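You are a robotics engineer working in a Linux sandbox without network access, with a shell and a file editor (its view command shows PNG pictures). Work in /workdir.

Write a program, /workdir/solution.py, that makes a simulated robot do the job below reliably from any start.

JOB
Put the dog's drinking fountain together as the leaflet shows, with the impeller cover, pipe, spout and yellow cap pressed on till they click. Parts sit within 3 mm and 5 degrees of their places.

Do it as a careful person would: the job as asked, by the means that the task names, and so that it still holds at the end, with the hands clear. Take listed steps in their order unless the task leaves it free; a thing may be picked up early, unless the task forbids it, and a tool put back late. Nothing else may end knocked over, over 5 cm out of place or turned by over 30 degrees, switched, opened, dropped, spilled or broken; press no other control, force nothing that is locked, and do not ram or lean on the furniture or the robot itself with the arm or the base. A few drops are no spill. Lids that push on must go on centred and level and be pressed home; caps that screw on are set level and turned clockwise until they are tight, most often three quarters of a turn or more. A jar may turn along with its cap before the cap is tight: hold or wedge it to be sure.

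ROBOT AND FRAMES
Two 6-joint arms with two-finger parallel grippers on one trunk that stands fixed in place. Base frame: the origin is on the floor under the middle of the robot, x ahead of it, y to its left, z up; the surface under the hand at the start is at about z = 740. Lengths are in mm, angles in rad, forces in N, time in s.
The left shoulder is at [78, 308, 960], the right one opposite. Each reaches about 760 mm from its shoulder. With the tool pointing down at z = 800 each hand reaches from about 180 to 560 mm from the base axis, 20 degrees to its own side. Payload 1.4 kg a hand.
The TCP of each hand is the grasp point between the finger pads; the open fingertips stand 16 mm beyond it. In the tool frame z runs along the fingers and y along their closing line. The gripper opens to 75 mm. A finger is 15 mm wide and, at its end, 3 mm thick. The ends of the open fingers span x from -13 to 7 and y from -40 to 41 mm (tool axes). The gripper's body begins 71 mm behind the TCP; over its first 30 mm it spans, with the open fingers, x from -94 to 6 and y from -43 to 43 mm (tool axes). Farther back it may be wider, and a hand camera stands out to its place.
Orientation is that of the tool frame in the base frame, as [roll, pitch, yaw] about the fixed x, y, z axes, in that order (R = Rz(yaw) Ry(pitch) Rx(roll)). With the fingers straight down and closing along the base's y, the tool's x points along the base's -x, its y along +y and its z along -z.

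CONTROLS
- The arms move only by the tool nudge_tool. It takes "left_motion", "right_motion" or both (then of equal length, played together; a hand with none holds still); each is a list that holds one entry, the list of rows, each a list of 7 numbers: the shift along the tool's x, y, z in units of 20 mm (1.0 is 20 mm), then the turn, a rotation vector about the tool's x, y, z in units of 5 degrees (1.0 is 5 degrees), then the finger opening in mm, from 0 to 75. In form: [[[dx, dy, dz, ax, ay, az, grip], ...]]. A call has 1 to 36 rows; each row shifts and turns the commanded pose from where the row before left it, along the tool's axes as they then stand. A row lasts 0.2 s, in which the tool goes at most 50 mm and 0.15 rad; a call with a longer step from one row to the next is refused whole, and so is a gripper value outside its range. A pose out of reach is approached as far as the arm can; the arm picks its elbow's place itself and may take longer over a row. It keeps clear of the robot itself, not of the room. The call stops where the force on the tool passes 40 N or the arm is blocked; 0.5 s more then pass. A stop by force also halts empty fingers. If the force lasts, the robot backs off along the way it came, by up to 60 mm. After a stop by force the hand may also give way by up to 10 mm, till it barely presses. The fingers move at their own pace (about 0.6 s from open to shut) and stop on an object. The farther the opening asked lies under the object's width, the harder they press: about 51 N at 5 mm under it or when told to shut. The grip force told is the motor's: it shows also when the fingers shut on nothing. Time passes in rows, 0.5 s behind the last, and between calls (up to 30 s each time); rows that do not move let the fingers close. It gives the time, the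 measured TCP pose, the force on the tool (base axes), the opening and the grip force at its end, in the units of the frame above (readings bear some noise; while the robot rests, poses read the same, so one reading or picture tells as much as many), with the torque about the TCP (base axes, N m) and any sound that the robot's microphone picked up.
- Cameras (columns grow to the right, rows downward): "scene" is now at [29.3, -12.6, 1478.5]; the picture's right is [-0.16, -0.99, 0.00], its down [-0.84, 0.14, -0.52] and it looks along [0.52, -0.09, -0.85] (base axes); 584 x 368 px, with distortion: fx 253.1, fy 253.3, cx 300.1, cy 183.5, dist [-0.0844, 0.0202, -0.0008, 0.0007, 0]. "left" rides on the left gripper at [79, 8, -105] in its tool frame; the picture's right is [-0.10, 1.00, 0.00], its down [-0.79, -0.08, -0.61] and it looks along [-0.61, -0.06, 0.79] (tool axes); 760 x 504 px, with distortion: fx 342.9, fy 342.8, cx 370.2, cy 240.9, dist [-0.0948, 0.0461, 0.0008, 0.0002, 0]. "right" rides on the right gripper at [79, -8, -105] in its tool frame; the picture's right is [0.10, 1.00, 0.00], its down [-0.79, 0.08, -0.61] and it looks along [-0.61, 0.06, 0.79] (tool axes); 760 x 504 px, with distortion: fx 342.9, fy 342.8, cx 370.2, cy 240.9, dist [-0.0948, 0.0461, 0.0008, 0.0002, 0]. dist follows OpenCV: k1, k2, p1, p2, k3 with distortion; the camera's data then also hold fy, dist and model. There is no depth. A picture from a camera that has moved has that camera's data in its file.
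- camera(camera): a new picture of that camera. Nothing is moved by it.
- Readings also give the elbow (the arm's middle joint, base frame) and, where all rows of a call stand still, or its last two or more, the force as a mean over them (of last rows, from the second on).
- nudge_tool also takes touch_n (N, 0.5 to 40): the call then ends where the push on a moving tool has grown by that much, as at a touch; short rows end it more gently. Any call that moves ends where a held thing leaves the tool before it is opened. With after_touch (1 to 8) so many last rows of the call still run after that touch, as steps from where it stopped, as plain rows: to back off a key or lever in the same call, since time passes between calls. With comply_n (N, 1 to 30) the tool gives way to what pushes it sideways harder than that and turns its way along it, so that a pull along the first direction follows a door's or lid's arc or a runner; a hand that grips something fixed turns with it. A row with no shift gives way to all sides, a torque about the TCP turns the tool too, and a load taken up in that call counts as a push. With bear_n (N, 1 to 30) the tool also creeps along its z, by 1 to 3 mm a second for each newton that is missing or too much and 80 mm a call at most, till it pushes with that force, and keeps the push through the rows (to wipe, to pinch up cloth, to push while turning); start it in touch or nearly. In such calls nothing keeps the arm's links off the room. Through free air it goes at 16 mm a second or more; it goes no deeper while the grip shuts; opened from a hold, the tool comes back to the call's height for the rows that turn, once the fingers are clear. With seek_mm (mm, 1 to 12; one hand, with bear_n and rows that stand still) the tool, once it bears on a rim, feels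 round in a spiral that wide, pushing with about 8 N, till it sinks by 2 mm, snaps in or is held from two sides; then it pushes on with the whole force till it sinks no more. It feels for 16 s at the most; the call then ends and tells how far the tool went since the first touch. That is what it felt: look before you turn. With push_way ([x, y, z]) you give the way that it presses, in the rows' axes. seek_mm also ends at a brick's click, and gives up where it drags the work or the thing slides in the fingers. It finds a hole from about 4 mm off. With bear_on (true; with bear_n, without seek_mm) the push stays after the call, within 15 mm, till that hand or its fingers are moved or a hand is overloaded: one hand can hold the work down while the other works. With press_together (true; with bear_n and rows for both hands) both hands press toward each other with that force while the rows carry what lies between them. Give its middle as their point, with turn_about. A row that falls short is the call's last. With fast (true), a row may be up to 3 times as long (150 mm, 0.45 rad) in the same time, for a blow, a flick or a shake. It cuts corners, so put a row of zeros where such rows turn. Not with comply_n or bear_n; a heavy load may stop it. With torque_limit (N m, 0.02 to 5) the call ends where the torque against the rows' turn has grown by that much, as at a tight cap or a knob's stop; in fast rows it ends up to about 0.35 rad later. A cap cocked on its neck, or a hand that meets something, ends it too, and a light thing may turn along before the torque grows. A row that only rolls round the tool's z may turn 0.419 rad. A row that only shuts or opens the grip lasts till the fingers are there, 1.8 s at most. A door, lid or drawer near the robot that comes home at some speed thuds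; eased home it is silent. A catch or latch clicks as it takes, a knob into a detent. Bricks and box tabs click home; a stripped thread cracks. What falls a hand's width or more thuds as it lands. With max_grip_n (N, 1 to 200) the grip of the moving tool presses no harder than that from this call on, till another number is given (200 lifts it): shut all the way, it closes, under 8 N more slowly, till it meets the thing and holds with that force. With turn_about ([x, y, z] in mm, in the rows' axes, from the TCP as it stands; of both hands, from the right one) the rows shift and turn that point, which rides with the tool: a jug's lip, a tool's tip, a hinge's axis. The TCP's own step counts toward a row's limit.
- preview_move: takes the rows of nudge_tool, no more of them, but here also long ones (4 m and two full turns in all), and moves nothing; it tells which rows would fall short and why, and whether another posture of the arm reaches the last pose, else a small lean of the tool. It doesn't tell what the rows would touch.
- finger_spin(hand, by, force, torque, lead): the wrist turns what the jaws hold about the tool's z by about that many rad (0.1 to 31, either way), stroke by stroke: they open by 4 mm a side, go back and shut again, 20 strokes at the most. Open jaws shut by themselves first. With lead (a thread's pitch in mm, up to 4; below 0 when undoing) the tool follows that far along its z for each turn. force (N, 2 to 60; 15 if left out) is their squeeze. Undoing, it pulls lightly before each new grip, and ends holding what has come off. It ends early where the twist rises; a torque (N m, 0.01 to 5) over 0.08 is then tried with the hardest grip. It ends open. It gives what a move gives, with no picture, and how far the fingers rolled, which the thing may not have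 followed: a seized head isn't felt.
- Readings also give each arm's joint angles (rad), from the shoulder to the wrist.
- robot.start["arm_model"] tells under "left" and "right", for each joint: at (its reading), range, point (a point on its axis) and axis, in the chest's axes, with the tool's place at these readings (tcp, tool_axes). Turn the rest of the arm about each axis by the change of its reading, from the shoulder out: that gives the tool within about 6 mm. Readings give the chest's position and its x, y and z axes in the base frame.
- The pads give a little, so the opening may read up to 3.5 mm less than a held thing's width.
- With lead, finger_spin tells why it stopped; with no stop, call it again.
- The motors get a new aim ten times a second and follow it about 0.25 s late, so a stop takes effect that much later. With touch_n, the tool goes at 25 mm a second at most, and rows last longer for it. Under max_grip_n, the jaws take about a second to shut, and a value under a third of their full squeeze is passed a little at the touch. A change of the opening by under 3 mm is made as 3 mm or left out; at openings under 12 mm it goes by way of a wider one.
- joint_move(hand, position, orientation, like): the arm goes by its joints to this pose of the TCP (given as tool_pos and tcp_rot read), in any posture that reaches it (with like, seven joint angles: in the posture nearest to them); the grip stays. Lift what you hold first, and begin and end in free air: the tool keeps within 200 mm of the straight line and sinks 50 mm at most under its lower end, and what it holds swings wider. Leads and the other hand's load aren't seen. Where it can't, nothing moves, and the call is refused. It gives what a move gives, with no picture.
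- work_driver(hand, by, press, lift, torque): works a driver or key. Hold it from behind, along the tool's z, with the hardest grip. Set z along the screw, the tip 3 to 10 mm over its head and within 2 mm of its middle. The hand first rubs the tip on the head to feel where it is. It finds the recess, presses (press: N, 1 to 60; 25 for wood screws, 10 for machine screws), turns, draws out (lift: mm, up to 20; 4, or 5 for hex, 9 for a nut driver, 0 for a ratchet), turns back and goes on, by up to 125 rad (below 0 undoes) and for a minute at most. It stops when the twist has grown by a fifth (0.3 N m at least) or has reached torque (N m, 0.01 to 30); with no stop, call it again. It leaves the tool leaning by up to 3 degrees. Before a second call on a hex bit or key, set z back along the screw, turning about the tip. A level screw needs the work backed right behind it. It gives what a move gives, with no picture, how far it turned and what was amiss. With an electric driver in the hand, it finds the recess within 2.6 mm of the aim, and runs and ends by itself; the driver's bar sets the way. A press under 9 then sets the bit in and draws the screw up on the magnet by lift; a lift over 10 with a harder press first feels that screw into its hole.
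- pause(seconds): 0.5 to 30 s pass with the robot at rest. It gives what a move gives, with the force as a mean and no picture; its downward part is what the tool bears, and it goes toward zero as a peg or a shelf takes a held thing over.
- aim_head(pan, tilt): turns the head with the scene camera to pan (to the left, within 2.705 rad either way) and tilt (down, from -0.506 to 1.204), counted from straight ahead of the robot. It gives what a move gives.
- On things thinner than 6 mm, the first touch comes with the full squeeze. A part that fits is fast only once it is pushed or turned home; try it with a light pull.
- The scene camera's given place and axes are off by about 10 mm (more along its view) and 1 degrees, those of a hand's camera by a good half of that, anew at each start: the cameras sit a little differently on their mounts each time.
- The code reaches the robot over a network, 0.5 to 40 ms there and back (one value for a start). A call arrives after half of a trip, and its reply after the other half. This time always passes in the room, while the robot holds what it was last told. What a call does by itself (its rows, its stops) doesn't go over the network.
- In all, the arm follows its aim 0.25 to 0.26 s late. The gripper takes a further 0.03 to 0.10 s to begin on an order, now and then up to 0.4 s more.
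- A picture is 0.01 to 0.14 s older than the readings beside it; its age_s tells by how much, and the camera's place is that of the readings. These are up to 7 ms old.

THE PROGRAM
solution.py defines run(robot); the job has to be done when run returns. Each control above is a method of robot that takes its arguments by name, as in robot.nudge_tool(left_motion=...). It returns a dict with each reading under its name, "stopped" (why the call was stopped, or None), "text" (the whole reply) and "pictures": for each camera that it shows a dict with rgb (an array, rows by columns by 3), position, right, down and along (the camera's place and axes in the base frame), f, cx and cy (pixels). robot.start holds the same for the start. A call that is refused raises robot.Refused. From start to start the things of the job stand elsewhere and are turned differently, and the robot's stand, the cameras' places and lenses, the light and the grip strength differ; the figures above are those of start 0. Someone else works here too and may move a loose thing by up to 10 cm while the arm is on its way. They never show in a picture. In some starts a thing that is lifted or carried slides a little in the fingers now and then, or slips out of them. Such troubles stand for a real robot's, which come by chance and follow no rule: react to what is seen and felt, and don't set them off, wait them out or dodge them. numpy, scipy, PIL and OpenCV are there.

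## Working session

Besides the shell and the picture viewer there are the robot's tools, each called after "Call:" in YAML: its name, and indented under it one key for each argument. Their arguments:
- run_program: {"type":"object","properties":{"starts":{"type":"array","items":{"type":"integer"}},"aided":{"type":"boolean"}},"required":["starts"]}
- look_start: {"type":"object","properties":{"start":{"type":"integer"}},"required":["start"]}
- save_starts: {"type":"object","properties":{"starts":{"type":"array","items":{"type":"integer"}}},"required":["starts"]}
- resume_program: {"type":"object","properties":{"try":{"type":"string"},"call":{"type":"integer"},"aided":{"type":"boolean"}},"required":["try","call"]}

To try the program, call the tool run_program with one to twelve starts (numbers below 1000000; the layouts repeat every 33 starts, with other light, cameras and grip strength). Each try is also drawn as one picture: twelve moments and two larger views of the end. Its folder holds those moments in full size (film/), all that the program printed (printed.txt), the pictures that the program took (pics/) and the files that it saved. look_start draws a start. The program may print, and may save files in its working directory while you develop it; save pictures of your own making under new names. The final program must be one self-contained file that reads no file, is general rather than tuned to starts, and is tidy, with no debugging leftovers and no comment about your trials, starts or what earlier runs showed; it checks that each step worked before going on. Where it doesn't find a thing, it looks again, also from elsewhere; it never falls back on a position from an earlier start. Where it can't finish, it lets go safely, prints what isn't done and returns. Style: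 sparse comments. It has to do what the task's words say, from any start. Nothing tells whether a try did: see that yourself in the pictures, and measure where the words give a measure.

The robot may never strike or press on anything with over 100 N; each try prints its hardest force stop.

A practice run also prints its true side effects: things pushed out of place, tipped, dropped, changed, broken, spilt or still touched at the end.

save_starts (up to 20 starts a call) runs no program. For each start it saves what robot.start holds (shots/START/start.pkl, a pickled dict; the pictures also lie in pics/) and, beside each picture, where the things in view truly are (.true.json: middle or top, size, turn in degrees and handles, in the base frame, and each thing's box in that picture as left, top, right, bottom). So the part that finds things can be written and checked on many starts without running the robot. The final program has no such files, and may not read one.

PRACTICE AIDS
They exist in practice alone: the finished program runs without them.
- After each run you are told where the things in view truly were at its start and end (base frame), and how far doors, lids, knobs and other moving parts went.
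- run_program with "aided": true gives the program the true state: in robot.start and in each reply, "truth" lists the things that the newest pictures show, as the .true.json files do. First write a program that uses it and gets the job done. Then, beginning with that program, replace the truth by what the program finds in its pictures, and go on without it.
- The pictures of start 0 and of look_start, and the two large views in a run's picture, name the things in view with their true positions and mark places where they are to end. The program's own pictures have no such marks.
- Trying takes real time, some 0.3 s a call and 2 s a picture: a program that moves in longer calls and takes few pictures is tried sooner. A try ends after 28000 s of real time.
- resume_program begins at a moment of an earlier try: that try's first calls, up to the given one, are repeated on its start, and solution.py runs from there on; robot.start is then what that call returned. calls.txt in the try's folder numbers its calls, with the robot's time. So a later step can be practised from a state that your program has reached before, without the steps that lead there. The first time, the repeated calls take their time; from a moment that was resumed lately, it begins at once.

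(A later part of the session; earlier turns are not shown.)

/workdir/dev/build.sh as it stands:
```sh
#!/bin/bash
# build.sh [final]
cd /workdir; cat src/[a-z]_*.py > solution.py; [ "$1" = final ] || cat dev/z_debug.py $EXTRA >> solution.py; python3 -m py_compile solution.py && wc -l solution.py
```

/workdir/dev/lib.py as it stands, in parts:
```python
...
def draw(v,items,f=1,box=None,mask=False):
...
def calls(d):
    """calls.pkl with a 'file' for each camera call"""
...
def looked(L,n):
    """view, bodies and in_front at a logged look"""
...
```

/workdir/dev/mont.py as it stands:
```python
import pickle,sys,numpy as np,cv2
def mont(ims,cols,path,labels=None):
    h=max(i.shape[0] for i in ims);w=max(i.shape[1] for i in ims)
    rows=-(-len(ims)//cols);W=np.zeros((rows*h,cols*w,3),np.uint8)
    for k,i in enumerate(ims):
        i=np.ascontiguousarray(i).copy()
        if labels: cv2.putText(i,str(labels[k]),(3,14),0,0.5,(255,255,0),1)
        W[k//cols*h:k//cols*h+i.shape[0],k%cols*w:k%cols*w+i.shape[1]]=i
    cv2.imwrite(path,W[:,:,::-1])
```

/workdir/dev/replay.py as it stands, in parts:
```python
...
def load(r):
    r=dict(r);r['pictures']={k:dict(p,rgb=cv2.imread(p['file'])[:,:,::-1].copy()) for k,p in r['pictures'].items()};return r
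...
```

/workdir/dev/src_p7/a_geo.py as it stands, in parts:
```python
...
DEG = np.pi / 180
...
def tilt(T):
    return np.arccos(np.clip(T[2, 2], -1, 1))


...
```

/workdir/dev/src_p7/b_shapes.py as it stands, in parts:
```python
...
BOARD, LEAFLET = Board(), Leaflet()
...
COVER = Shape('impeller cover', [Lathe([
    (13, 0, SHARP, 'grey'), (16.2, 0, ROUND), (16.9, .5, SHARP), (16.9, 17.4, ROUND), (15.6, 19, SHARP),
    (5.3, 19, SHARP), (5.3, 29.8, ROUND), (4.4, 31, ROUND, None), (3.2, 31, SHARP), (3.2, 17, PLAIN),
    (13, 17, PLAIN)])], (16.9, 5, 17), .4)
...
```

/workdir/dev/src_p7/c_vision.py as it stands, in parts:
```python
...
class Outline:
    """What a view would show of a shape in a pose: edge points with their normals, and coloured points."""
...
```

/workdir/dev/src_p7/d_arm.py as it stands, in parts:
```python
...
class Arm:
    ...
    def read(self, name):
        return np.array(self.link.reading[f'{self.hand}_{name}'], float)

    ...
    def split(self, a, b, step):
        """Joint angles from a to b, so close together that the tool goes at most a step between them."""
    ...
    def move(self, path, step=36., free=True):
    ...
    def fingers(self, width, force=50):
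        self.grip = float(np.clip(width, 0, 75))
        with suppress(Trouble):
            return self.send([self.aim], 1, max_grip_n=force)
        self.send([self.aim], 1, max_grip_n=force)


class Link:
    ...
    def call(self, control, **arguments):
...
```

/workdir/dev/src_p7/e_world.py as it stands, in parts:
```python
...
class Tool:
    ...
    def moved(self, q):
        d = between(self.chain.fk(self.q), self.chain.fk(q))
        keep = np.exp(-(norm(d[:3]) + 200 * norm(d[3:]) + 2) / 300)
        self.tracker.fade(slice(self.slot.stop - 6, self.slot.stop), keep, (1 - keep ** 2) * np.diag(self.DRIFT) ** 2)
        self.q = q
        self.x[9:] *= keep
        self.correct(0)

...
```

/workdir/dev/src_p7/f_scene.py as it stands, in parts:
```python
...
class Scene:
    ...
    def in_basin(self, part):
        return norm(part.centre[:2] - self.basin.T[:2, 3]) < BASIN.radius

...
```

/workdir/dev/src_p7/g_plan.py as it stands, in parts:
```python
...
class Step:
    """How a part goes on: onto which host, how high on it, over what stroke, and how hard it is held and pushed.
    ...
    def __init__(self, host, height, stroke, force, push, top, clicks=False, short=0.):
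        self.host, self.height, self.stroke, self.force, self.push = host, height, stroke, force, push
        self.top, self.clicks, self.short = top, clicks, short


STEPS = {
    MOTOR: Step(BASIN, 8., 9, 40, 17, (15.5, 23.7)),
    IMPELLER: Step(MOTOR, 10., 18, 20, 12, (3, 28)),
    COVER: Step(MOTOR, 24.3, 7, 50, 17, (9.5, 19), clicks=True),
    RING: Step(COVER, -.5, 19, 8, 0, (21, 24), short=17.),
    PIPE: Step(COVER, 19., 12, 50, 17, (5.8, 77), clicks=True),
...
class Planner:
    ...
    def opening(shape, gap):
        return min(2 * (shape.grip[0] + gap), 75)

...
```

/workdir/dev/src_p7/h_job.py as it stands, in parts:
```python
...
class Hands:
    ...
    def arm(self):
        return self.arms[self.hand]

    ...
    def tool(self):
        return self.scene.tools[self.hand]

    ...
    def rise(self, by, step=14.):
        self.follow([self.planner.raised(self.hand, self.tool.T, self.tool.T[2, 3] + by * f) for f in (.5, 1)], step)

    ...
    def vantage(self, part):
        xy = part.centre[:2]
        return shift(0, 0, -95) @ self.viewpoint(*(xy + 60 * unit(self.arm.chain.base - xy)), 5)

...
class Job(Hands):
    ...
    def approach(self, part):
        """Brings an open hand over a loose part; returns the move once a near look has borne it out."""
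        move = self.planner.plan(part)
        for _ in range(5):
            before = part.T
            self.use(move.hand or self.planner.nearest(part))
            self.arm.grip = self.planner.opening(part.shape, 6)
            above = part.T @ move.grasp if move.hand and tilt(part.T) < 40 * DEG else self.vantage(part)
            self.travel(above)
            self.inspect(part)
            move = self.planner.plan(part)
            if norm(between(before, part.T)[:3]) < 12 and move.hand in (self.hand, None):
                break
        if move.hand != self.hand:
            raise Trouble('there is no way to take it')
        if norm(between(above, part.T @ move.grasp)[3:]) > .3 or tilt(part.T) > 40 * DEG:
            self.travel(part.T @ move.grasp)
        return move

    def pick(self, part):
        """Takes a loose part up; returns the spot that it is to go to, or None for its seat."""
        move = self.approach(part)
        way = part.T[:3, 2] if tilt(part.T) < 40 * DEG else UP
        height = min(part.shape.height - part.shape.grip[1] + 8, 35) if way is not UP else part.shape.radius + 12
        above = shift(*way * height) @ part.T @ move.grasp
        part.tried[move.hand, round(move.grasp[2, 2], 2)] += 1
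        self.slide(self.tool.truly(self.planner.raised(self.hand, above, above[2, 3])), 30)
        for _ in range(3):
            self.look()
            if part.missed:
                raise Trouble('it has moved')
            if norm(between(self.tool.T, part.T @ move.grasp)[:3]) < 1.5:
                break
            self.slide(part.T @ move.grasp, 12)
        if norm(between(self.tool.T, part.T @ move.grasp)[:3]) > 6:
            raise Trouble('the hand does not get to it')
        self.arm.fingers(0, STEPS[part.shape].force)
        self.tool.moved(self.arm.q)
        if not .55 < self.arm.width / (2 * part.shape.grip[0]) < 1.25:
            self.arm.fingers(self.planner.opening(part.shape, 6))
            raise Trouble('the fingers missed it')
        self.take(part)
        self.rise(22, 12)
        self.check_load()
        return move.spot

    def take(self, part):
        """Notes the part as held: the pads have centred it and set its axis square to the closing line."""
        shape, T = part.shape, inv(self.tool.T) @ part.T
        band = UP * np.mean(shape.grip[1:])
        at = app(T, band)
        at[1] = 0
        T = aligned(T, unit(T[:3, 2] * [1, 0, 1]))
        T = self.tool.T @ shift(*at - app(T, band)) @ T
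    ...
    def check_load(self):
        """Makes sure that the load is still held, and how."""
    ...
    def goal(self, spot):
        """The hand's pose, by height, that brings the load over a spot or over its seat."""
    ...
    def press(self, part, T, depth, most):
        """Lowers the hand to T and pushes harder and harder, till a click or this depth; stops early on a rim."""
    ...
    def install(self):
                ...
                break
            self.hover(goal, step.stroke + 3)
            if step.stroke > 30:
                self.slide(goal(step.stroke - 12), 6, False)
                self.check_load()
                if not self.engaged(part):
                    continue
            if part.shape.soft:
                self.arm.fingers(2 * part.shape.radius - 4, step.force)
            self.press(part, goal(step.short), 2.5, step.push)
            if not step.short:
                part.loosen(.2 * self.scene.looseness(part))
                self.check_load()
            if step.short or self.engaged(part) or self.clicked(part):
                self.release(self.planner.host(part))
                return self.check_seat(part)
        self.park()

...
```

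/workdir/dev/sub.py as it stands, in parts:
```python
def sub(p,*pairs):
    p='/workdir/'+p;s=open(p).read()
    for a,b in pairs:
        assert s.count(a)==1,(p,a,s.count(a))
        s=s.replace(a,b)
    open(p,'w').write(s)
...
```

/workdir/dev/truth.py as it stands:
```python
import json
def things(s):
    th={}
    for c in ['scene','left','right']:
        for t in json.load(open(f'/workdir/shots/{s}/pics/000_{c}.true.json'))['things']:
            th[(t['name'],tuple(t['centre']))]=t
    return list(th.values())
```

```bash
cd /workdir && cat dev/seg.sh; dev/seg.sh 023_start174 322 342 170; echo; dev/seg.sh 023_start160 264 310 170
```

```text
#!/bin/bash
# seg.sh run from# to# [width]
grep -v '^  File\|^    ' /workdir/runs/$1/log.txt | sed 's/  */ /g;s/\[ /[/g;s/ \]/]/g' | awk -v a=$2 -v b=$3 '{if(match($0,/#[0-9]+/)){n=substr($0,RSTART+1,RLENGTH-1)+0}} n>=a&&n<=b' | sed 's/ | .*//' | cut -c1-${4:-170}
 look #323 t374 w35.5 dish [400.8 -132.8 894.3] t0.3 s0.66 true[3.2 1.8 -0.3] t0 seat[-1.4 -1.4 55.2] relerr[1.2 -0.6 -0.2]
 look #325 t374 w35.5 dish [401.1 -130.6 890.1] t0.2 s0.65 true[3.9 0.6 -0.1] t1 seat[-1.1 0.8 51.] relerr[1.9 -1.8 0.]
 look #327 t375 w35.5 dish [402.2 -131.8 883.3] t0.2 s0.65 true[2.8 2.8 -0.3] t1 seat[-0. -0.4 44.2] relerr[0.9 0.3 -0.2]
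 slid #328 t376 F[-3.4 -1.8 0.6] w35.5 off[-0.1 1.6 31.9] tilt0.2 miss [-0.2 1.5 1.9]
 look #329 t376 w35.5 dish [402.1 -129.9 871.] t0.2 s0.64 true[2.9 0.9 -0.] t1 seat[-0. 1.6 31.9] relerr[0.9 -1.5 0.1]
 slid #330 t378 F[-0.5 1.3 0.6] w35.5 off[0.7 0.5 -0.3] tilt0.3 miss [0.7 0.4 1.2]
 #331 {'stopped': 'stopped in row 4 (right hand): the force on the tool passed its limit at 41 N (the readings are from after the stop); the commanded pose is now the mea
 TROUBLE stopped in row 4 (right hand): the force on the tool passed its limit at 41 N (the readings are from after the stop); the commanded pose is now the measured one 
 look #332 t380 w35.3 dish [404.6 -124.2 843.9] t2.6 s0.56 true[0.4 2.2 1.1] t2 seat[3. 1.9 4.8] relerr[-2.8 -3.4 1.2]
 release #332 t380
 look #335 t382 w43.2 dish [402.4 -122.8 839.8] t0.4 s0.63 true[2.6 3.8 -0.8] t0 seat[0.1 1.7 0.7] relerr[-0.3 -0.7 -0.7]
 OK #335 t382 dish [402.4 -122.8 839.8] t0.4 s0.63 true[2.6 3.8 -0.8] t0 [0.1 1.7 0.7] 66/93 TRUE r1 z0 t0
== spout #335 t382
 plan right cost 0.3 lean 0 seat
 look #339 t386 w63.4 spout [403.7 -353.5 763.2] t0.4 s0.75 true[2.3 0.5 -0.2] t0
 settle spout [403.7 -353.5 763.2] t0.4 s0.75 true[2.3 0.5 -0.2] t0
 plan right cost 0.3 lean 0 seat
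 look #341 t388 w63.4 spout [403.7 -353.5 763.2] t0.4 s0.73 true[2.3 0.5 -0.2] t0

 relax #264 t304 F[0.7 0.3 -0.7] w40.1 off[1.1 0.4 0.4] tilt0.0
 look #265 t304 w40.1 filter [469.5 -22.4 819.7] t0.6 s0.69 true[0.5 -0.6 -0.7] t0 seat[0.4 0.2 0.9] relerr[0.1 -1.1 -0.6]
 release #265 t304
 look #268 t306 w50.2 filter [469.3 -22.3 819.6] t0.6 s0.77 true[0.7 -0.7 -0.6] t0 seat[0.3 0.2 0.7] relerr[0.2 -1.2 -0.4]
 OK #268 t306 filter [469.3 -22.3 819.6] t0.6 s0.77 true[0.7 -0.7 -0.6] t0 [0.3 0.2 0.7] 79/96 TRUE r1 z0 t0
== carbon filter #268 t306
 plan right cost 1.7 lean 49 seat
 look #271 t317 w54.7 filter [267.4 312.4 759.] t2.0 s0.50 MISS4 true[1.6 -1.4 -1.] t0
 find filter [267.4 312.4 759.] t2.0 s0.50 MISS4 true[1.6 -1.4 -1.] t0
 settle filter [267.4 312.4 759.] t2.0 s0.50 MISS4 true[1.6 -1.4 -1.] t0
 TROUBLE it is not where it was #271 t317
 tour #273 t321
 find carbon filter none
 TROUBLE it is not to be seen #290 t342
 tour #292 t353
 find filter [268.3 314.5 758.7] t1.5 s0.62 true[0.7 -3.5 -0.7] t0
 plan right cost 1.7 lean 49 seat
```

```bash
cd /workdir && cat dev/t44.py | head -30; python3 - <<'E'
import pickle,numpy as np
np.set_printoptions(suppress=True,precision=3,linewidth=200)
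L=pickle.load(open('runs/023_start174/calls.pkl','rb'))
for n in (328,330,331):
    name,kw,e=L[n]
    rows=np.array(kw['right_motion'][0]); print(n,name,len(rows)); print(rows[-4:]*[20,20,20,5,5,5,1]); print(e['right_tool_pos'],e['right_ft_force'],np.array(e['right_joint angles']),e['_aim']['right'],e['_sag']['right'])
print(L[331][2]['text'][:600])
E
```

```text
from lib import *
# crops round a body at logged looks: run:n:name
ims=[];lab=[]
for a in sys.argv[1:]:
    d,ns,name=a.split(':');L=calls(d)
    for n in map(int,ns.split(',')):
        while '_state' not in L[n][2]:n+=1
        v,bs,front=looked(L,n);b=[b for b in bs if name in b.shape.name][0]
        c=app(b.T,b.shape.middle);u=v.project(c);r=max(1.7*b.shape.reach*v.focal[0]/norm(c-v.T[:3,3]),20);box=(u[0]-r,u[1]-r,u[0]+r,u[1]+r)
        o=Outline(v,b.shape,b.A,[x for x in bs if x is not b and x.shape is not BOARD],front if b.how=='held' else None)
        if os.environ.get('GAMMA'):v.rgb=(255*(v.rgb/255.)**.5).astype(np.uint8)
        ims+=[cv2.resize(draw(v,k,105/r,box),(210,210)) for k in ([],[o])];lab+=[f'{d[-3:]}:{n}','']
mont(ims,6,'out/a.png',lab)
328 nudge_tool 3
[[ 2.414  0.297  4.219 -0.003 -0.025  0.126  0.   ]
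 [ 2.483  0.29   4.15  -0.003 -0.025  0.126  0.   ]
 [ 2.551  0.282  4.081 -0.003 -0.025  0.126  0.   ]]
[397.0, -126.6, 892.2] [-3.4, -1.8, 0.6] [0.476 0.166 0.    2.046 0.401 1.58  0.026] [0.469 0.142 2.009 0.444 1.579 0.018] [-0.002 -0.014 -0.004 -0.009  0.002 -0.   ]
330 nudge_tool 6
[[ 2.556 -0.089  4.161  0.003 -0.036 -0.059  0.   ]
 [ 2.85  -0.235  4.816 -0.016  0.039 -0.022  0.   ]
 [ 2.932 -0.238  4.733 -0.016  0.039 -0.022  0.   ]
 [ 3.011 -0.24   4.649 -0.016  0.039 -0.021  0.   ]]
[397.8, -127.8, 860.0] [-0.5, 1.3, 0.6] [0.469 0.225 0.    2.115 0.276 1.573 0.026] [0.471 0.162 2.048 0.384 1.58  0.026] [-0.002 -0.014 -0.004 -0.009  0.002 -0.   ]
331 nudge_tool 4
[[ 6.633  0.011  1.223  0.047  1.274  0.001  0.   ]
 [ 6.602  0.005  1.233  0.048  1.274  0.     0.   ]
 [ 6.57  -0.     1.242  0.05   1.274 -0.001  0.   ]
 [ 6.538 -0.006  1.251  0.051  1.274 -0.002  0.   ]]
[399.1, -119.3, 864.4] [0.2, 0.6, 0.1] [0.476 0.22  0.    2.11  0.264 1.553 0.049] [0.468 0.218 2.119 0.257 1.578 0.02 ] [-0.002 -0.014 -0.004 -0.009  0.002 -0.   ]
time_s: 379.6
left_tool_pos: [248.8, 421.6, 990.8]
left_tcp_rot: [3.136, 0.099, -2.836]
left_ft_force: [1.3, 0.1, 0.6]
left_wrist_torque: [-0.01, -0.03, 0.01]
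left_width: 49.9
left_finger_force: 0.1
left_joint angles: [-0.539, -0.108, 0.0, 1.873, 1.279, 1.553, -0.234]
left_elbow: [53.2, 296.0, 1222.1]
right_tool_pos: [399.1, -119.3, 864.4]
right_tcp_rot: [3.094, 0.546, -2.721]
right_ft_force: [0.2, 0.6, 0.1]
right_wrist_torque: [-0.05, 0.03, 0.01]
right_width: 35.3
right_finger_force: 46.9
right_joint angles: [0.476, 0.22, 0.0, 2.11, 0.264, 1.553, 0.049]
right_elbow: [129.0, -264.0, 1217.8]
ri
```

```bash
cd /workdir && sed -n 1,60p dev/lib.py | head -70; grep -n "^survey" runs/023_start160/log.txt | cut -c1-900; ls runs/023_start160/pics | grep -E "^(26|27)"
```

```text
import sys,pickle,json,glob,time,os
sys.path.insert(0,'/workdir/dev')
import numpy as np,cv2
np.set_printoptions(suppress=True,precision=2,linewidth=200)
for f in sorted(glob.glob('/workdir/src/[a-z]_*.py')): exec(compile(open(f).read(),f,'exec'))
from mont import mont
from truth import things
NAMES={'fountain basin':BASIN,'pump motor':MOTOR,'pump impeller':IMPELLER,'impeller cover':COVER,'foam ring':RING,'riser pipe':PIPE,'filter plate':PLATE,'carbon filter':FILTER,'drinking dish':DISH,'dome spout':SPOUT,'spout cap':CAP}
def tool(r,h): return frame(Rotation.from_euler('xyz',r[h+'_tcp_rot']).as_matrix(),r[h+'_tool_pos'])
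def loadpic(path):
    j=json.load(open(path+'.json'));j['rgb']=cv2.imread(path+'.png')[:,:,::-1].copy();return j
class B0:
    def __init__(s,shape,T,tilt=0):s.shape=shape;s.T=T;s.tilt=tilt
def truebodies(s):
    return [B0(NAMES[t['name']],frame(rod([0,0,t['yaw']*DEG]),np.array(t['centre'])-NAMES[t['name']].middle),t['tilt']) for t in things(s%33) if t['name'] in NAMES]
def draw(v,items,f=1,box=None,mask=False):
    im=v.rgb.copy()
    if mask: im[v.open==0]=im[v.open==0]//2+np.array([60,0,60],np.uint8)
    x0,y0,x1,y1=box or(0,0,im.shape[1],im.shape[0])
    M=np.array([[f,0,(0.5-x0)*f-0.5],[0,f,(0.5-y0)*f-0.5]])
    im=cv2.warpAffine(im,M,(int((x1-x0)*f),int((y1-y0)*f)),flags=cv2.INTER_CUBIC)
    for o in items:
        for p,e in zip(o.u@M[:,:2].T+M[:,2],o.edge):
            if e:cv2.circle(im,(int(p[0]*16),int(p[1]*16)),12,(255,0,0),-1,cv2.LINE_AA,4)
    return np.ascontiguousarray(im[::-1,::-1])
def calib(pic,T,w):
    v=View(pic);M0=inv(T)@v.T;v.T=M0;L=lever(-M0[:3,3]);f=Fit(v,Fingers(w),np.eye(4),L@np.diag([5.]*3+[.01]*3)**2@L.T);return M0,inv(f.T)@M0
def surveyset(d):
    """list of (hand, picture, tool pose, width, mount) from a run's pics folder"""
    out=[];s=int(d.split('start')[-1]);st=pickle.load(open(f'/workdir/shots/{s%33}/start.pkl','rb'));M={}
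    for h in HANDS:
        M0=inv(tool(st,h))@View(st['pictures'][h]).T;p=loadpic(f'{d}/pics/000_{h}');T=View(p).T@inv(M0);M[h]=M0,calib(p,T,75)[1]
    for f in sorted(glob.glob(d+'/pics/*.png')):
        h=f[:-4].split('_')[-1]
        if h in HANDS:
            p=loadpic(f[:-4]);out.append((h,p,frame(Rotation.from_matrix(np.c_[p['right'],p['down'],p['along']]).as_matrix(),p['position'])@inv(M[h][0]),75 if '/000_' in f else 0,M[h][1]))
    return s,st,out
class FakeArm:
    def __init__(s,st,h,T):s.chain=Chain(st,h);s.pose=T;s.q=s.chain.ik(T)[0];s.width=75.
def scene_of(d):
    s,st,out=surveyset(d);arms={h:FakeArm(st,h,[o for o in out if o[0]==h][0][2]) for h in HANDS}
    sc=Scene(arms,{h:[o for o in out if o[0]==h][0][1] for h in HANDS})
    return s,sc,[Shot(h,p,arms[h].chain.ik(T)[0],w) for h,p,T,w,M in out]
def calls(d):
    """calls.pkl with a 'file' for each camera call"""
    d=d if d.startswith('/') or d.startswith('runs') else 'runs/'+d
    L=pickle.load(open(d+'/calls.pkl','rb'));fs=sorted((f for f in glob.glob(d+'/pics/*.png') if '/000_' not in f),key=lambda f:int(os.path.basename(f).split('_')[0]));k=0
    for h,p in L[0][2]['pictures'].items():p['file']=f'{d}/pics/000_{h}.png'
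    for name,kw,r in L[1:]:
        if name=='camera':
            r['pictures'][kw['camera']]['file']=fs[k];k+=1
    return L
def rgb_of(L,n):
    return cv2.imread(list(L[n][2]['pictures'].values())[0]['file'])[:,:,::-1].copy()
SH={s.name:s for s in list(NAMES.values())+[BOARD]}
def looked(L,n):
    """view, bodies and in_front at a logged look"""
    r=L[n][2];st=r['_state'];p=dict(r['pictures'][st['hand']],rgb=rgb_of(L,n));v=View(p,st['white']);v.T=st['cam'];v.cover(app(st['tool'],hand_blocks(st['width'])[:-2]),3)
    bs=[]
    for name,T,size,how,missed in st['bodies']:
2:survey #21 t21 cpu 46 basin [450.5 -71.6 786. ] t0.1 s0.59 true[ 0.5 -0.4 -0. ] t0; motor [303.8 150.2 762.5] t0.8 s0.55 true[ 1.2 -0.2  0.5] t0; impeller [361.3  96.3 763.4] t0.1 s0.75 true[ 0.7 -0.3 -0.4] t0; cover [435.2  74.  763.6] t0.6 s0.64 true[ 0.8 -1.   0.4] t0; ring [ 332.6 -238.3  759.2] t16.2 s0.87 true[ 0.4  0.3 -0.2] t15; pipe [486.6  94.3 786.5] t0.3 s0.64 true[ 0.4 -1.3  1.5] t0; plate [512.8 263.5 760.4] t0.1 s0.69 true[ 1.2 -1.5  0.6] t0; filter [359.  219.7 757.7] t1.7 s0.70 true[ 1.  -0.7  0.3] t0; filter [267.  312.4 758.5] t1.5 s0.67 true[ 2.  -1.4 -0.5] t0; dish [ 500.6 -473.2  759.6] t4.4 s0.68 true[0.4 0.2 0.4] t4; spout [ 295.4 -389.1  763.8] t0.4 s0.70 true[ 0.6  1.1 -0.8] t0; cap [ 468.2 -301.1  756.2] t0.1 s0.82 true[0.8 0.1 0.8] t0 [array([ 0.2, -0. , -0. , -1.3,  0.1,  0.8]), array([ 0.1,  0.3,  0.1, -1.9, -0.6,  0.3])]
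261_left.json
261_left.png
265_left.json
265_left.png
269_left.json
269_left.png
271_left.json
271_left.png
273_left.json
273_left.png
275_left.json
275_left.png
278_left.json
278_left.png
```

```bash
cd /workdir/dev && cat > t60.py <<'E'
from lib import *
d=sys.argv[1];L=calls(d);ims=[];lab=[]
for n in map(int,sys.argv[2].split(',')):
    while '_state' not in L[n][2]:n+=1
    v,bs,front=looked(L,n)
    os_=[Outline(v,b.shape,b.A,[x for x in bs if x is not b and x.shape is not BOARD],front if b.how=='held' else None) for b in bs if sys.argv[3] in b.shape.name]
    ims.append(draw(v,os_,.7));lab.append(str(n))
mont(ims,2,'../out/a.png',lab)
E
cd /workdir && OMP_NUM_THREADS=1 python3 - <<'E'
import sys;sys.argv=['x','023_start160','271,312','carbon']
sys.path.insert(0,'dev');exec(open('dev/t60.py').read().replace('../out','out'))
E
grep -n "\-fil" runs/023_start160/log.txt | sed 's/ w[0-9.]* / /; s/true\[[^]]*\]//; s/relerr\[[^]]*\]//; s/seat\[[^]]*\]//' | cut -c1-150 | head -5; dev/seg.sh 023_start160 308 322 150
```

```text
31:  look #54 t86 impeller [361.2  95.2 764.6] t0.0 s0.49  t0 | boa57!16 imp49 cov59 pip73 pla66 -fil
32:  look #56 t87 impeller [361.3  95.3 764.5] t0.1 s0.42  t0 | boa56 imp42 cov55 pip74 pla67 -fil
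33:  look #58 t88 impeller [361.3  95.3 764.4] t0.1 s0.39  t0 | boa55 imp39 cov52 pip73 pla68 -fil
35:  look #61 t91 impeller [360.5  94.8 785.6] t0.3 s0.72  t0 | boa57 imp72 cov56 pip73 pla66 -fil
36:  look #63 t94 impeller [451.4 -72.4 878.8] t0.5 s0.71  t0   | bas64 mot49 imp71 cov58 pip67 pla65 fil55 -fil
 look #313 t385 w54.2 filter [267.8 312.7 758.7] t1.6 s0.67 true[1.2 -1.7 -0.7] t0
 settle filter [267.8 312.7 758.7] t1.6 s0.67 true[1.2 -1.7 -0.7] t0
 plan right cost 1.7 lean 49 seat
 look #315 t388 w54.2 filter [267.9 312.5 759.5] t0.8 s0.54 true[1.1 -1.5 -1.5] t0
 look #317 t389 w54.2 filter [265.9 312.6 759.] t0.6 s0.48 true[3.1 -1.6 -1.] t0
 took #318 t391 w40.3
 look #320 t392 w40.3 filter [267.3 312.2 780.4] t0.5 s0.48 true[1.7 -1.2 -2.4] t0
```

View /workdir/out/a.png

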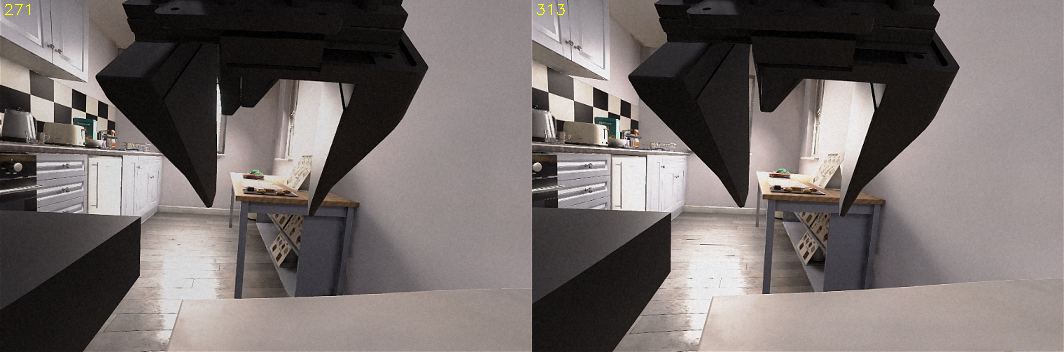

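```bash
cd /workdir/dev && cat sub.py && cat > p8.py <<'E'
from sub import *
sub('g_plan', "RING: Step(COVER, -.5, 19, 8, 0, (21, 24), short=17.),", "RING: Step(COVER, -.5, 19, 8, 7, (21, 24), short=12.),")
sub('g_plan', """        self.top, self.clicks, self.short = top, clicks, short
""", """        self.top, self.clicks, self.short = top, clicks, short
        self.tight = push > 7
""")
sub('h_job', "above = part.T @ move.grasp if move.hand and tilt(part.T) < 40 * DEG else self.vantage(part)",
 "known = move.hand and not part.missed and tilt(part.T) < 40 * DEG\n            above = part.T @ move.grasp if known else self.vantage(part)")
sub('h_job', """        self.arm.fingers(0, STEPS[part.shape].force)
        self.tool.moved(self.arm.q)
        if not .55""", """        pinches_host = part.shape.soft and self.scene.in_basin(part)
        self.grip(part, pinches_host)
        if not .55""")
sub('h_job', """        self.rise(22, 12)
        self.check_load()
        return move.spot
""", """        self.rise(22, 12)
        if pinches_host:
            self.grip(part)
        self.check_load()
        return move.spot

    def grip(self, part, lightly=False):
        \"\"\"Shuts the fingers on a part; lightly, they leave a soft one round.\"\"\"
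        self.arm.fingers(self.planner.opening(part.shape, -2) * lightly, STEPS[part.shape].force)
        self.tool.moved(self.arm.q)
""")
sub('h_job', """                self.arm.fingers(2 * part.shape.radius - 4, step.force)
            self.press(part, goal(step.short), 2.5, step.push)""", """                self.grip(part, lightly=True)
            self.press(part, goal(step.short), 2.5 if step.tight else -3.5, step.push)""")
sub('h_job', """            self.arm.fingers(0, STEPS[part.shape].force)
        self.link.call('pause'""", """            self.grip(part)
        self.link.call('pause'""")
E
python3 p8.py && cd .. && dev/build.sh
```

```text
def sub(p,*pairs):
    p='/workdir/'+p;s=open(p).read()
    for a,b in pairs:
        assert s.count(a)==1,(p,a,s.count(a))
        s=s.replace(a,b)
    open(p,'w').write(s)
def cut(p,a,b,new):
    """replaces from a up to (not including) b"""
    p='/workdir/'+p;s=open(p).read();assert s.count(a)==1,(a,s.count(a));i=s.index(a);j=s.index(b,i+1) if b else len(s)
    open(p,'w').write(s[:i]+new+s[j:])Traceback (most recent call last):
  File "/workdir/dev/p8.py", line 2, in <module>
    sub('g_plan', "RING: Step(COVER, -.5, 19, 8, 0, (21, 24), short=17.),", "RING: Step(COVER, -.5, 19, 8, 7, (21, 24), short=12.),")
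    ~~~^^^^^^^^^^^^^^^^^^^^^^^^^^^^^^^^^^^^^^^^^^^^^^^^^^^^^^^^^^^^^^^^^^^^^^^^^^^^^^^^^^^^^^^^^^^^^^^^^^^^^^^^^^^^^^^^^^^^^^^^^^^^^^
  File "/workdir/dev/sub.py", line 2, in sub
    p='/workdir/'+p;s=open(p).read()
                      ~~~~^^^
FileNotFoundError: [Errno 2] No such file or directory: '/workdir/g_plan'
```

```bash
cd /workdir/dev && cat >> sub.py <<'E'

def rep(f,a,b): sub('src/'+f+'.py',(a,b))
E
sed -i "s/^sub('/rep('/" p8.py && python3 p8.py && cd .. && dev/build.sh
```

```text
1992 solution.py
```

Call:
run_program:
  starts: [157,160,173,188,164,182,184,187,190,193,195,197]
  aided: true

```text
start 157: the program ran to its end; ended at 330 s after 319 calls; force stops 0; side effects: none; picture: runs/024_start157/film.png
truly, at the start (base frame, mm): fountain basin middle [451.0, -70.0, 786.0], turned -77.0 degrees; pump motor middle [472.0, 206.0, 763.0], turned -171.0 degrees; pump impeller middle [370.0, 211.0, 763.0], turned 15.0 degrees; foam ring middle [375.0, -261.0, 761.0], turned 119.0 degrees; filter plate middle [483.0, 343.0, 761.0], turned 98.0 degrees; carbon filter middle [356.0, 298.0, 758.0], turned -83.0 degrees; carbon filter middle [359.0, 159.0, 758.0], turned -177.0 degrees; drinking dish middle [562.0, -504.0, 760.0], turned 22.0 degrees; impeller cover middle [514.0, 116.0, 764.0], turned -83.0 degrees; riser pipe middle [578.0, 123.0, 788.0], turned -83.0 degrees; dome spout middle [528.0, -298.0, 763.0], turned -115.0 degrees; spout cap middle [449.0, -290.0, 757.0], turned 159.0 degrees; drying board middle [495.0, -380.0, 744.0], turned -85.0 degrees; drying board middle [466.0, 221.0, 744.0], turned -83.0 degrees
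truly, at the end (base frame, mm): fountain basin middle [451.0, -70.0, 786.0], turned -77.0 degrees; filter plate middle [451.0, -70.0, 818.0], turned 48.0 degrees; carbon filter middle [487.0, -31.0, 819.0], turned -132.0 degrees; drinking dish middle [451.0, -70.0, 839.0], turned 90.0 degrees; riser pipe middle [450.0, -69.0, 830.0], turned -99.0 degrees; dome spout middle [450.0, -69.0, 870.0], turned -80.0 degrees; spout cap middle [450.0, -69.0, 884.0], turned 171.0 degrees; drying board middle [495.0, -380.0, 744.0], turned -85.0 degrees; drying board middle [466.0, 221.0, 744.0], turned -83.0 degrees

start 160: the program ran to its end; ended at 356 s after 341 calls; force stops 0; side effects: none; picture: runs/024_start160/film.png
truly, at the start (base frame, mm): fountain basin middle [451.0, -72.0, 786.0], turned -96.0 degrees; pump motor middle [305.0, 150.0, 763.0], turned -93.0 degrees; pump impeller middle [362.0, 96.0, 763.0], turned -91.0 degrees; foam ring middle [333.0, -238.0, 759.0], turned -162.0 degrees; filter plate middle [514.0, 262.0, 761.0], turned -77.0 degrees; carbon filter middle [269.0, 311.0, 758.0], turned 23.0 degrees; carbon filter middle [360.0, 219.0, 758.0], turned -138.0 degrees; drinking dish middle [501.0, -473.0, 760.0], turned -48.0 degrees; impeller cover middle [436.0, 73.0, 764.0], turned -178.0 degrees; riser pipe middle [487.0, 93.0, 788.0], turned -91.0 degrees; dome spout middle [296.0, -388.0, 763.0], turned 163.0 degrees; spout cap middle [469.0, -301.0, 757.0], turned -141.0 degrees; drying board middle [389.0, 205.0, 744.0], turned -91.0 degrees; drying board middle [402.0, -376.0, 744.0], turned -84.0 degrees; leaflet middle [684.0, -92.0, 873.0], turned -94.0 degrees
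truly, at the end (base frame, mm): fountain basin middle [451.0, -72.0, 786.0], turned -96.0 degrees; filter plate middle [451.0, -72.0, 818.0], turned -111.0 degrees; carbon filter middle [470.0, -23.0, 819.0], turned -156.0 degrees; drinking dish middle [451.0, -72.0, 839.0], turned 3.0 degrees; riser pipe middle [451.0, -71.0, 830.0], turned -113.0 degrees; dome spout middle [451.0, -71.0, 870.0], turned -140.0 degrees; spout cap middle [451.0, -71.0, 884.0], turned -111.0 degrees; drying board middle [402.0, -376.0, 744.0], turned -84.0 degrees; drying board middle [389.0, 205.0, 744.0], turned -91.0 degrees

start 173: the program ran to its end; ended at 458 s after 409 calls; force stops 0; side effects: none; picture: runs/024_start173/film.png
truly, at the start (base frame, mm): fountain basin middle [438.0, -145.0, 786.0], turned -89.0 degrees; pump motor middle [309.0, 125.0, 760.0], turned -38.0 degrees; pump impeller middle [372.0, 98.0, 763.0], turned -65.0 degrees; foam ring middle [315.0, -399.0, 761.0], turned -129.0 degrees; filter plate middle [541.0, 286.0, 761.0], turned 156.0 degrees; carbon filter middle [481.0, 148.0, 758.0], turned 127.0 degrees; carbon filter middle [369.0, 236.0, 758.0], turned -102.0 degrees; drinking dish middle [512.0, -493.0, 762.0], turned -82.0 degrees; impeller cover middle [404.0, 141.0, 764.0], turned 5.0 degrees; riser pipe middle [542.0, 86.0, 788.0], turned -102.0 degrees; dome spout middle [533.0, -321.0, 763.0], turned -90.0 degrees; spout cap middle [275.0, -300.0, 748.0], turned -105.0 degrees; drying board middle [439.0, -427.0, 744.0], turned -90.0 degrees; drying board middle [467.0, 215.0, 744.0], turned -102.0 degrees; leaflet middle [729.0, -135.0, 873.0], turned -90.0 degrees
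truly, at the end (base frame, mm): fountain basin middle [438.0, -145.0, 786.0], turned -89.0 degrees; filter plate middle [439.0, -145.0, 818.0], turned 113.0 degrees; carbon filter middle [419.0, -98.0, 819.0], turned 98.0 degrees; drinking dish middle [438.0, -145.0, 839.0], turned -49.0 degrees; riser pipe middle [439.0, -146.0, 830.0], turned -139.0 degrees; dome spout middle [439.0, -146.0, 870.0], turned -74.0 degrees; spout cap middle [439.0, -146.0, 884.0], turned -77.0 degrees; drying board middle [439.0, -427.0, 744.0], turned -90.0 degrees; drying board middle [467.0, 215.0, 744.0], turned -102.0 degrees

start 188: the program ran to its end; ended at 375 s after 367 calls; force stops 0; side effects: none; picture: runs/024_start188/film.png
truly, at the start (base frame, mm): fountain basin middle [411.0, -34.0, 786.0], turned 44.0 degrees; pump motor middle [379.0, 161.0, 763.0], turned -84.0 degrees; pump impeller middle [374.0, 212.0, 763.0], turned -128.0 degrees; foam ring middle [318.0, -282.0, 761.0], turned 97.0 degrees; filter plate middle [487.0, 389.0, 761.0], turned 103.0 degrees; carbon filter middle [335.0, 379.0, 758.0], turned -43.0 degrees; carbon filter middle [494.0, 239.0, 758.0], turned -111.0 degrees; drinking dish middle [507.0, -458.0, 760.0], turned -110.0 degrees; impeller cover middle [509.0, 170.0, 764.0], turned -84.0 degrees; riser pipe middle [574.0, 177.0, 788.0], turned -84.0 degrees; dome spout middle [527.0, -231.0, 763.0], turned -90.0 degrees; spout cap middle [451.0, -294.0, 757.0], turned -33.0 degrees; drying board middle [463.0, 276.0, 744.0], turned -84.0 degrees; drying board middle [433.0, -336.0, 744.0], turned -90.0 degrees
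truly, at the end (base frame, mm): fountain basin middle [411.0, -34.0, 786.0], turned 44.0 degrees; filter plate middle [411.0, -35.0, 818.0], turned 49.0 degrees; carbon filter middle [377.0, -73.0, 819.0], turned -169.0 degrees; carbon filter middle [445.0, 5.0, 819.0], turned -118.0 degrees; drinking dish middle [411.0, -35.0, 839.0], turned 9.0 degrees; riser pipe middle [411.0, -34.0, 830.0], turned -116.0 degrees; dome spout middle [411.0, -34.0, 870.0], turned -134.0 degrees; spout cap middle [411.0, -34.0, 885.0], turned 21.0 degrees; drying board middle [433.0, -336.0, 744.0], turned -90.0 degrees; drying board middle [463.0, 276.0, 744.0], turned -84.0 degrees

start 164: the program ran to its end; ended at 394 s after 366 calls; force stops 1, the hardest at 42 N; side effects: none; picture: runs/024_start164/film.png
truly, at the start (base frame, mm): fountain basin middle [457.0, -110.0, 786.0], turned -172.0 degrees; pump motor middle [448.0, 87.0, 763.0], turned 3.0 degrees; pump impeller middle [430.0, 241.0, 763.0], turned -175.0 degrees; foam ring middle [381.0, -362.0, 760.0], turned 37.0 degrees; filter plate middle [593.0, 275.0, 761.0], turned -165.0 degrees; carbon filter middle [421.0, 173.0, 758.0], turned 37.0 degrees; carbon filter middle [538.0, 66.0, 758.0], turned 17.0 degrees; drinking dish middle [612.0, -458.0, 760.0], turned -26.0 degrees; impeller cover middle [392.0, 80.0, 764.0], turned 112.0 degrees; riser pipe middle [589.0, 72.0, 788.0], turned -88.0 degrees; dome spout middle [604.0, -276.0, 763.0], turned -89.0 degrees; spout cap middle [524.0, -291.0, 757.0], turned -127.0 degrees; drying board middle [511.0, -383.0, 744.0], turned -89.0 degrees; drying board middle [485.0, 178.0, 744.0], turned -88.0 degrees
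truly, at the end (base frame, mm): fountain basin middle [457.0, -110.0, 786.0], turned -172.0 degrees; filter plate middle [457.0, -110.0, 818.0], turned 154.0 degrees; carbon filter middle [411.0, -88.0, 819.0], turned -6.0 degrees; drinking dish middle [458.0, -111.0, 839.0], turned 22.0 degrees; riser pipe middle [458.0, -110.0, 830.0], turned -109.0 degrees; dome spout middle [458.0, -110.0, 870.0], turned -69.0 degrees; spout cap middle [458.0, -110.0, 884.0], turned -13.0 degrees; drying board middle [511.0, -383.0, 744.0], turned -89.0 degrees; drying board middle [485.0, 178.0, 744.0], turned -88.0 degrees

start 182: the program ran to its end; ended at 359 s after 343 calls; force stops 0; side effects: none; picture: runs/024_start182/film.png
truly, at the start (base frame, mm): fountain basin middle [383.0, -41.0, 786.0], turned 176.0 degrees; pump motor middle [271.0, 144.0, 763.0], turned 146.0 degrees; pump impeller middle [351.0, 246.0, 763.0], turned -65.0 degrees; foam ring middle [339.0, -207.0, 761.0], turned 153.0 degrees; filter plate middle [426.0, 381.0, 761.0], turned -81.0 degrees; carbon filter middle [273.0, 347.0, 758.0], turned 15.0 degrees; carbon filter middle [351.0, 142.0, 758.0], turned -125.0 degrees; drinking dish middle [322.0, -402.0, 762.0], turned -31.0 degrees; impeller cover middle [434.0, 237.0, 764.0], turned 44.0 degrees; riser pipe middle [495.0, 146.0, 788.0], turned -82.0 degrees; dome spout middle [481.0, -205.0, 763.0], turned -165.0 degrees; spout cap middle [491.0, -280.0, 757.0], turned -124.0 degrees; drying board middle [380.0, 240.0, 744.0], turned -82.0 degrees; drying board middle [376.0, -321.0, 744.0], turned -87.0 degrees; leaflet middle [671.0, 24.0, 873.0], turned -90.0 degrees
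truly, at the end (base frame, mm): fountain basin middle [383.0, -41.0, 786.0], turned 176.0 degrees; filter plate middle [383.0, -41.0, 818.0], turned -138.0 degrees; carbon filter middle [345.0, -76.0, 819.0], turned -123.0 degrees; carbon filter middle [422.0, -6.0, 819.0], turned -115.0 degrees; drinking dish middle [382.0, -41.0, 839.0], turned 23.0 degrees; riser pipe middle [383.0, -42.0, 830.0], turned -110.0 degrees; dome spout middle [383.0, -42.0, 870.0], turned -171.0 degrees; spout cap middle [383.0, -42.0, 884.0], turned -84.0 degrees; drying board middle [376.0, -321.0, 744.0], turned -87.0 degrees; drying board middle [380.0, 237.0, 744.0], turned -82.0 degrees

start 184: the program ran to its end; ended at 520 s after 454 calls; force stops 0; side effects: none; picture: runs/024_start184/film.png
truly, at the start (base frame, mm): fountain basin middle [451.0, -82.0, 786.0], turned 90.0 degrees; pump motor middle [275.0, 58.0, 760.0], turned -44.0 degrees; pump impeller middle [348.0, 256.0, 763.0], turned -57.0 degrees; foam ring middle [295.0, -302.0, 761.0], turned 166.0 degrees; filter plate middle [517.0, 269.0, 761.0], turned -127.0 degrees; carbon filter middle [305.0, 328.0, 758.0], turned -124.0 degrees; carbon filter middle [257.0, 188.0, 756.0], turned -33.0 degrees; drinking dish middle [375.0, -477.0, 762.0], turned -15.0 degrees; impeller cover middle [344.0, 190.0, 764.0], turned 114.0 degrees; riser pipe middle [487.0, 91.0, 788.0], turned -91.0 degrees; dome spout middle [496.0, -299.0, 763.0], turned -106.0 degrees; spout cap middle [456.0, -240.0, 751.0], turned -16.0 degrees; drying board middle [389.0, 203.0, 744.0], turned -91.0 degrees; drying board middle [376.0, -375.0, 744.0], turned -106.0 degrees; leaflet middle [694.0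, -93.0, 873.0], turned -88.0 degrees
truly, at the end (base frame, mm): fountain basin middle [451.0, -82.0, 786.0], turned 90.0 degrees; filter plate middle [451.0, -82.0, 818.0], turned -160.0 degrees; carbon filter middle [500.0, -64.0, 819.0], turned 106.0 degrees; carbon filter middle [402.0, -100.0, 819.0], turned -175.0 degrees; drinking dish middle [451.0, -82.0, 839.0], turned 46.0 degrees; riser pipe middle [451.0, -82.0, 830.0], turned -111.0 degrees; dome spout middle [451.0, -82.0, 870.0], turned -108.0 degrees; spout cap middle [451.0, -82.0, 884.0], turned 133.0 degrees; drying board middle [376.0, -375.0, 744.0], turned -106.0 degrees; drying board middle [389.0, 203.0, 744.0], turned -91.0 degrees

start 187: the program ran to its end; ended at 375 s after 354 calls; force stops 0; side effects: none; picture: runs/024_start187/film.png
truly, at the start (base frame, mm): fountain basin middle [382.0, -36.0, 786.0], turned 54.0 degrees; pump motor middle [294.0, 145.0, 763.0], turned -90.0 degrees; pump impeller middle [299.0, 192.0, 763.0], turned 98.0 degrees; foam ring middle [297.0, -229.0, 761.0], turned -89.0 degrees; filter plate middle [467.0, 324.0, 761.0], turned -57.0 degrees; carbon filter middle [267.0, 378.0, 758.0], turned -66.0 degrees; carbon filter middle [299.0, 304.0, 758.0], turned 24.0 degrees; drinking dish middle [465.0, -439.0, 760.0], turned 85.0 degrees; impeller cover middle [446.0, 150.0, 764.0], turned 74.0 degrees; riser pipe middle [489.0, 140.0, 788.0], turned -90.0 degrees; dome spout middle [482.0, -222.0, 763.0], turned -89.0 degrees; spout cap middle [269.0, -330.0, 757.0], turned 23.0 degrees; drying board middle [389.0, 250.0, 744.0], turned -90.0 degrees; drying board middle [388.0, -328.0, 744.0], turned -89.0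 degrees; leaflet middle [684.0, -52.0, 873.0], turned -93.0 degrees
truly, at the end (base frame, mm): fountain basin middle [382.0, -36.0, 786.0], turned 54.0 degrees; filter plate middle [383.0, -36.0, 818.0], turned -90.0 degrees; carbon filter middle [383.0, -88.0, 819.0], turned -176.0 degrees; carbon filter middle [383.0, 16.0, 819.0], turned -71.0 degrees; drinking dish middle [382.0, -36.0, 839.0], turned 163.0 degrees; riser pipe middle [383.0, -36.0, 830.0], turned -113.0 degrees; dome spout middle [383.0, -36.0, 870.0], turned -14.0 degrees; spout cap middle [383.0, -36.0, 884.0], turned 109.0 degrees; drying board middle [388.0, -328.0, 744.0], turned -89.0 degrees; drying board middle [389.0, 250.0, 744.0], turned -90.0 degrees

start 190: the program ran to its end; ended at 341 s after 332 calls; force stops 0; side effects: none; picture: runs/024_start190/film.png
truly, at the start (base frame, mm): fountain basin middle [451.0, -70.0, 786.0], turned -77.0 degrees; pump motor middle [472.0, 206.0, 763.0], turned -171.0 degrees; pump impeller middle [370.0, 211.0, 763.0], turned 15.0 degrees; foam ring middle [375.0, -261.0, 761.0], turned 119.0 degrees; filter plate middle [483.0, 343.0, 761.0], turned 98.0 degrees; carbon filter middle [356.0, 298.0, 758.0], turned -83.0 degrees; carbon filter middle [359.0, 159.0, 758.0], turned -177.0 degrees; drinking dish middle [562.0, -504.0, 760.0], turned 22.0 degrees; impeller cover middle [514.0, 116.0, 764.0], turned -83.0 degrees; riser pipe middle [578.0, 123.0, 788.0], turned -83.0 degrees; dome spout middle [528.0, -298.0, 763.0], turned -115.0 degrees; spout cap middle [449.0, -290.0, 757.0], turned 159.0 degrees; drying board middle [495.0, -380.0, 744.0], turned -85.0 degrees; drying board middle [466.0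, 221.0, 744.0], turned -83.0 degrees
truly, at the end (base frame, mm): fountain basin middle [451.0, -70.0, 786.0], turned -77.0 degrees; filter plate middle [452.0, -70.0, 818.0], turned 37.0 degrees; carbon filter middle [494.0, -39.0, 819.0], turned -125.0 degrees; drinking dish middle [451.0, -70.0, 839.0], turned 83.0 degrees; riser pipe middle [452.0, -70.0, 830.0], turned -100.0 degrees; dome spout middle [452.0, -70.0, 870.0], turned -89.0 degrees; spout cap middle [452.0, -70.0, 884.0], turned -146.0 degrees; drying board middle [495.0, -380.0, 744.0], turned -85.0 degrees; drying board middle [466.0, 221.0, 744.0], turned -83.0 degrees

start 193: the program ran to its end; ended at 360 s after 345 calls; force stops 0; side effects: none; picture: runs/024_start193/film.png
truly, at the start (base frame, mm): fountain basin middle [451.0, -71.0, 786.0], turned -96.0 degrees; pump motor middle [305.0, 150.0, 763.0], turned -93.0 degrees; pump impeller middle [362.0, 96.0, 763.0], turned -91.0 degrees; foam ring middle [333.0, -238.0, 759.0], turned -162.0 degrees; filter plate middle [514.0, 262.0, 761.0], turned -77.0 degrees; carbon filter middle [269.0, 311.0, 758.0], turned 23.0 degrees; carbon filter middle [360.0, 219.0, 758.0], turned -138.0 degrees; drinking dish middle [501.0, -473.0, 760.0], turned -48.0 degrees; impeller cover middle [436.0, 73.0, 764.0], turned -178.0 degrees; riser pipe middle [487.0, 94.0, 788.0], turned -91.0 degrees; dome spout middle [296.0, -388.0, 763.0], turned 163.0 degrees; spout cap middle [469.0, -300.0, 757.0], turned -140.0 degrees; drying board middle [402.0, -376.0, 744.0], turned -84.0 degrees; drying board middle [389.0, 205.0, 744.0], turned -91.0 degrees; leaflet middle [684.0, -92.0, 873.0], turned -93.0 degrees
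truly, at the end (base frame, mm): fountain basin middle [451.0, -71.0, 786.0], turned -96.0 degrees; filter plate middle [451.0, -71.0, 818.0], turned -107.0 degrees; carbon filter middle [467.0, -20.0, 819.0], turned -161.0 degrees; drinking dish middle [451.0, -72.0, 839.0], turned 16.0 degrees; riser pipe middle [451.0, -71.0, 830.0], turned -117.0 degrees; dome spout middle [451.0, -71.0, 870.0], turned -143.0 degrees; spout cap middle [451.0, -71.0, 884.0], turned -96.0 degrees; drying board middle [402.0, -376.0, 744.0], turned -84.0 degrees; drying board middle [389.0, 205.0, 744.0], turned -91.0 degrees

start 195: the program ran to its end; ended at 411 s after 398 calls; force stops 0; side effects: none; picture: runs/024_start195/film.png
truly, at the start (base frame, mm): fountain basin middle [449.0, -93.0, 786.0], turned 176.0 degrees; pump motor middle [388.0, 104.0, 763.0], turned -89.0 degrees; pump impeller middle [458.0, 101.0, 763.0], turned -89.0 degrees; foam ring middle [406.0, -252.0, 761.0], turned -3.0 degrees; filter plate middle [547.0, 293.0, 761.0], turned 24.0 degrees; carbon filter middle [364.0, 336.0, 758.0], turned -25.0 degrees; carbon filter middle [381.0, 162.0, 758.0], turned 10.0 degrees; drinking dish middle [501.0, -480.0, 762.0], turned -1.0 degrees; impeller cover middle [518.0, 102.0, 764.0], turned -89.0 degrees; riser pipe middle [583.0, 104.0, 788.0], turned -89.0 degrees; dome spout middle [570.0, -257.0, 763.0], turned 133.0 degrees; spout cap middle [549.0, -345.0, 757.0], turned 87.0 degrees; drying board middle [480.0, 211.0, 744.0], turned -89.0 degrees; drying board middle [505.0, -376.0, 744.0], turned -87.0 degrees
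truly, at the end (base frame, mm): fountain basin middle [449.0, -93.0, 786.0], turned 176.0 degrees; filter plate middle [450.0, -94.0, 818.0], turned -17.0 degrees; carbon filter middle [400.0, -78.0, 819.0], turned -58.0 degrees; carbon filter middle [500.0, -109.0, 819.0], turned -35.0 degrees; drinking dish middle [449.0, -93.0, 839.0], turned 48.0 degrees; riser pipe middle [450.0, -93.0, 830.0], turned -105.0 degrees; dome spout middle [450.0, -93.0, 870.0], turned 160.0 degrees; spout cap middle [450.0, -93.0, 884.0], turned 126.0 degrees; drying board middle [505.0, -376.0, 744.0], turned -87.0 degrees; drying board middle [480.0, 211.0, 744.0], turned -89.0 degrees

start 197: the program ran to its end; ended at 421 s after 395 calls; force stops 0; side effects: none; picture: runs/024_start197/film.png
truly, at the start (base frame, mm): fountain basin middle [457.0, -110.0, 786.0], turned -172.0 degrees; pump motor middle [448.0, 87.0, 763.0], turned 3.0 degrees; pump impeller middle [430.0, 241.0, 763.0], turned -175.0 degrees; foam ring middle [381.0, -362.0, 760.0], turned 37.0 degrees; filter plate middle [593.0, 275.0, 761.0], turned -165.0 degrees; carbon filter middle [421.0, 173.0, 758.0], turned 37.0 degrees; carbon filter middle [538.0, 66.0, 758.0], turned 17.0 degrees; drinking dish middle [612.0, -458.0, 760.0], turned -26.0 degrees; impeller cover middle [392.0, 80.0, 764.0], turned 112.0 degrees; riser pipe middle [589.0, 72.0, 788.0], turned -88.0 degrees; dome spout middle [604.0, -276.0, 763.0], turned -89.0 degrees; drying board middle [485.0, 178.0, 744.0], turned -88.0 degrees; drying board middle [511.0, -383.0, 744.0], turned -89.0 degrees
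truly, at the end (base frame, mm): fountain basin middle [457.0, -110.0, 786.0], turned -172.0 degrees; filter plate middle [457.0, -110.0, 818.0], turned 153.0 degrees; carbon filter middle [503.0, -134.0, 819.0], turned -24.0 degrees; carbon filter middle [411.0, -87.0, 819.0], turned -15.0 degrees; drinking dish middle [458.0, -110.0, 839.0], turned 14.0 degrees; riser pipe middle [457.0, -109.0, 830.0], turned -108.0 degrees; dome spout middle [457.0, -109.0, 870.0], turned -74.0 degrees; spout cap middle [457.0, -109.0, 884.0], turned -10.0 degrees; drying board middle [511.0, -383.0, 744.0], turned -89.0 degrees; drying board middle [485.0, 178.0, 744.0], turned -88.0 degrees
```

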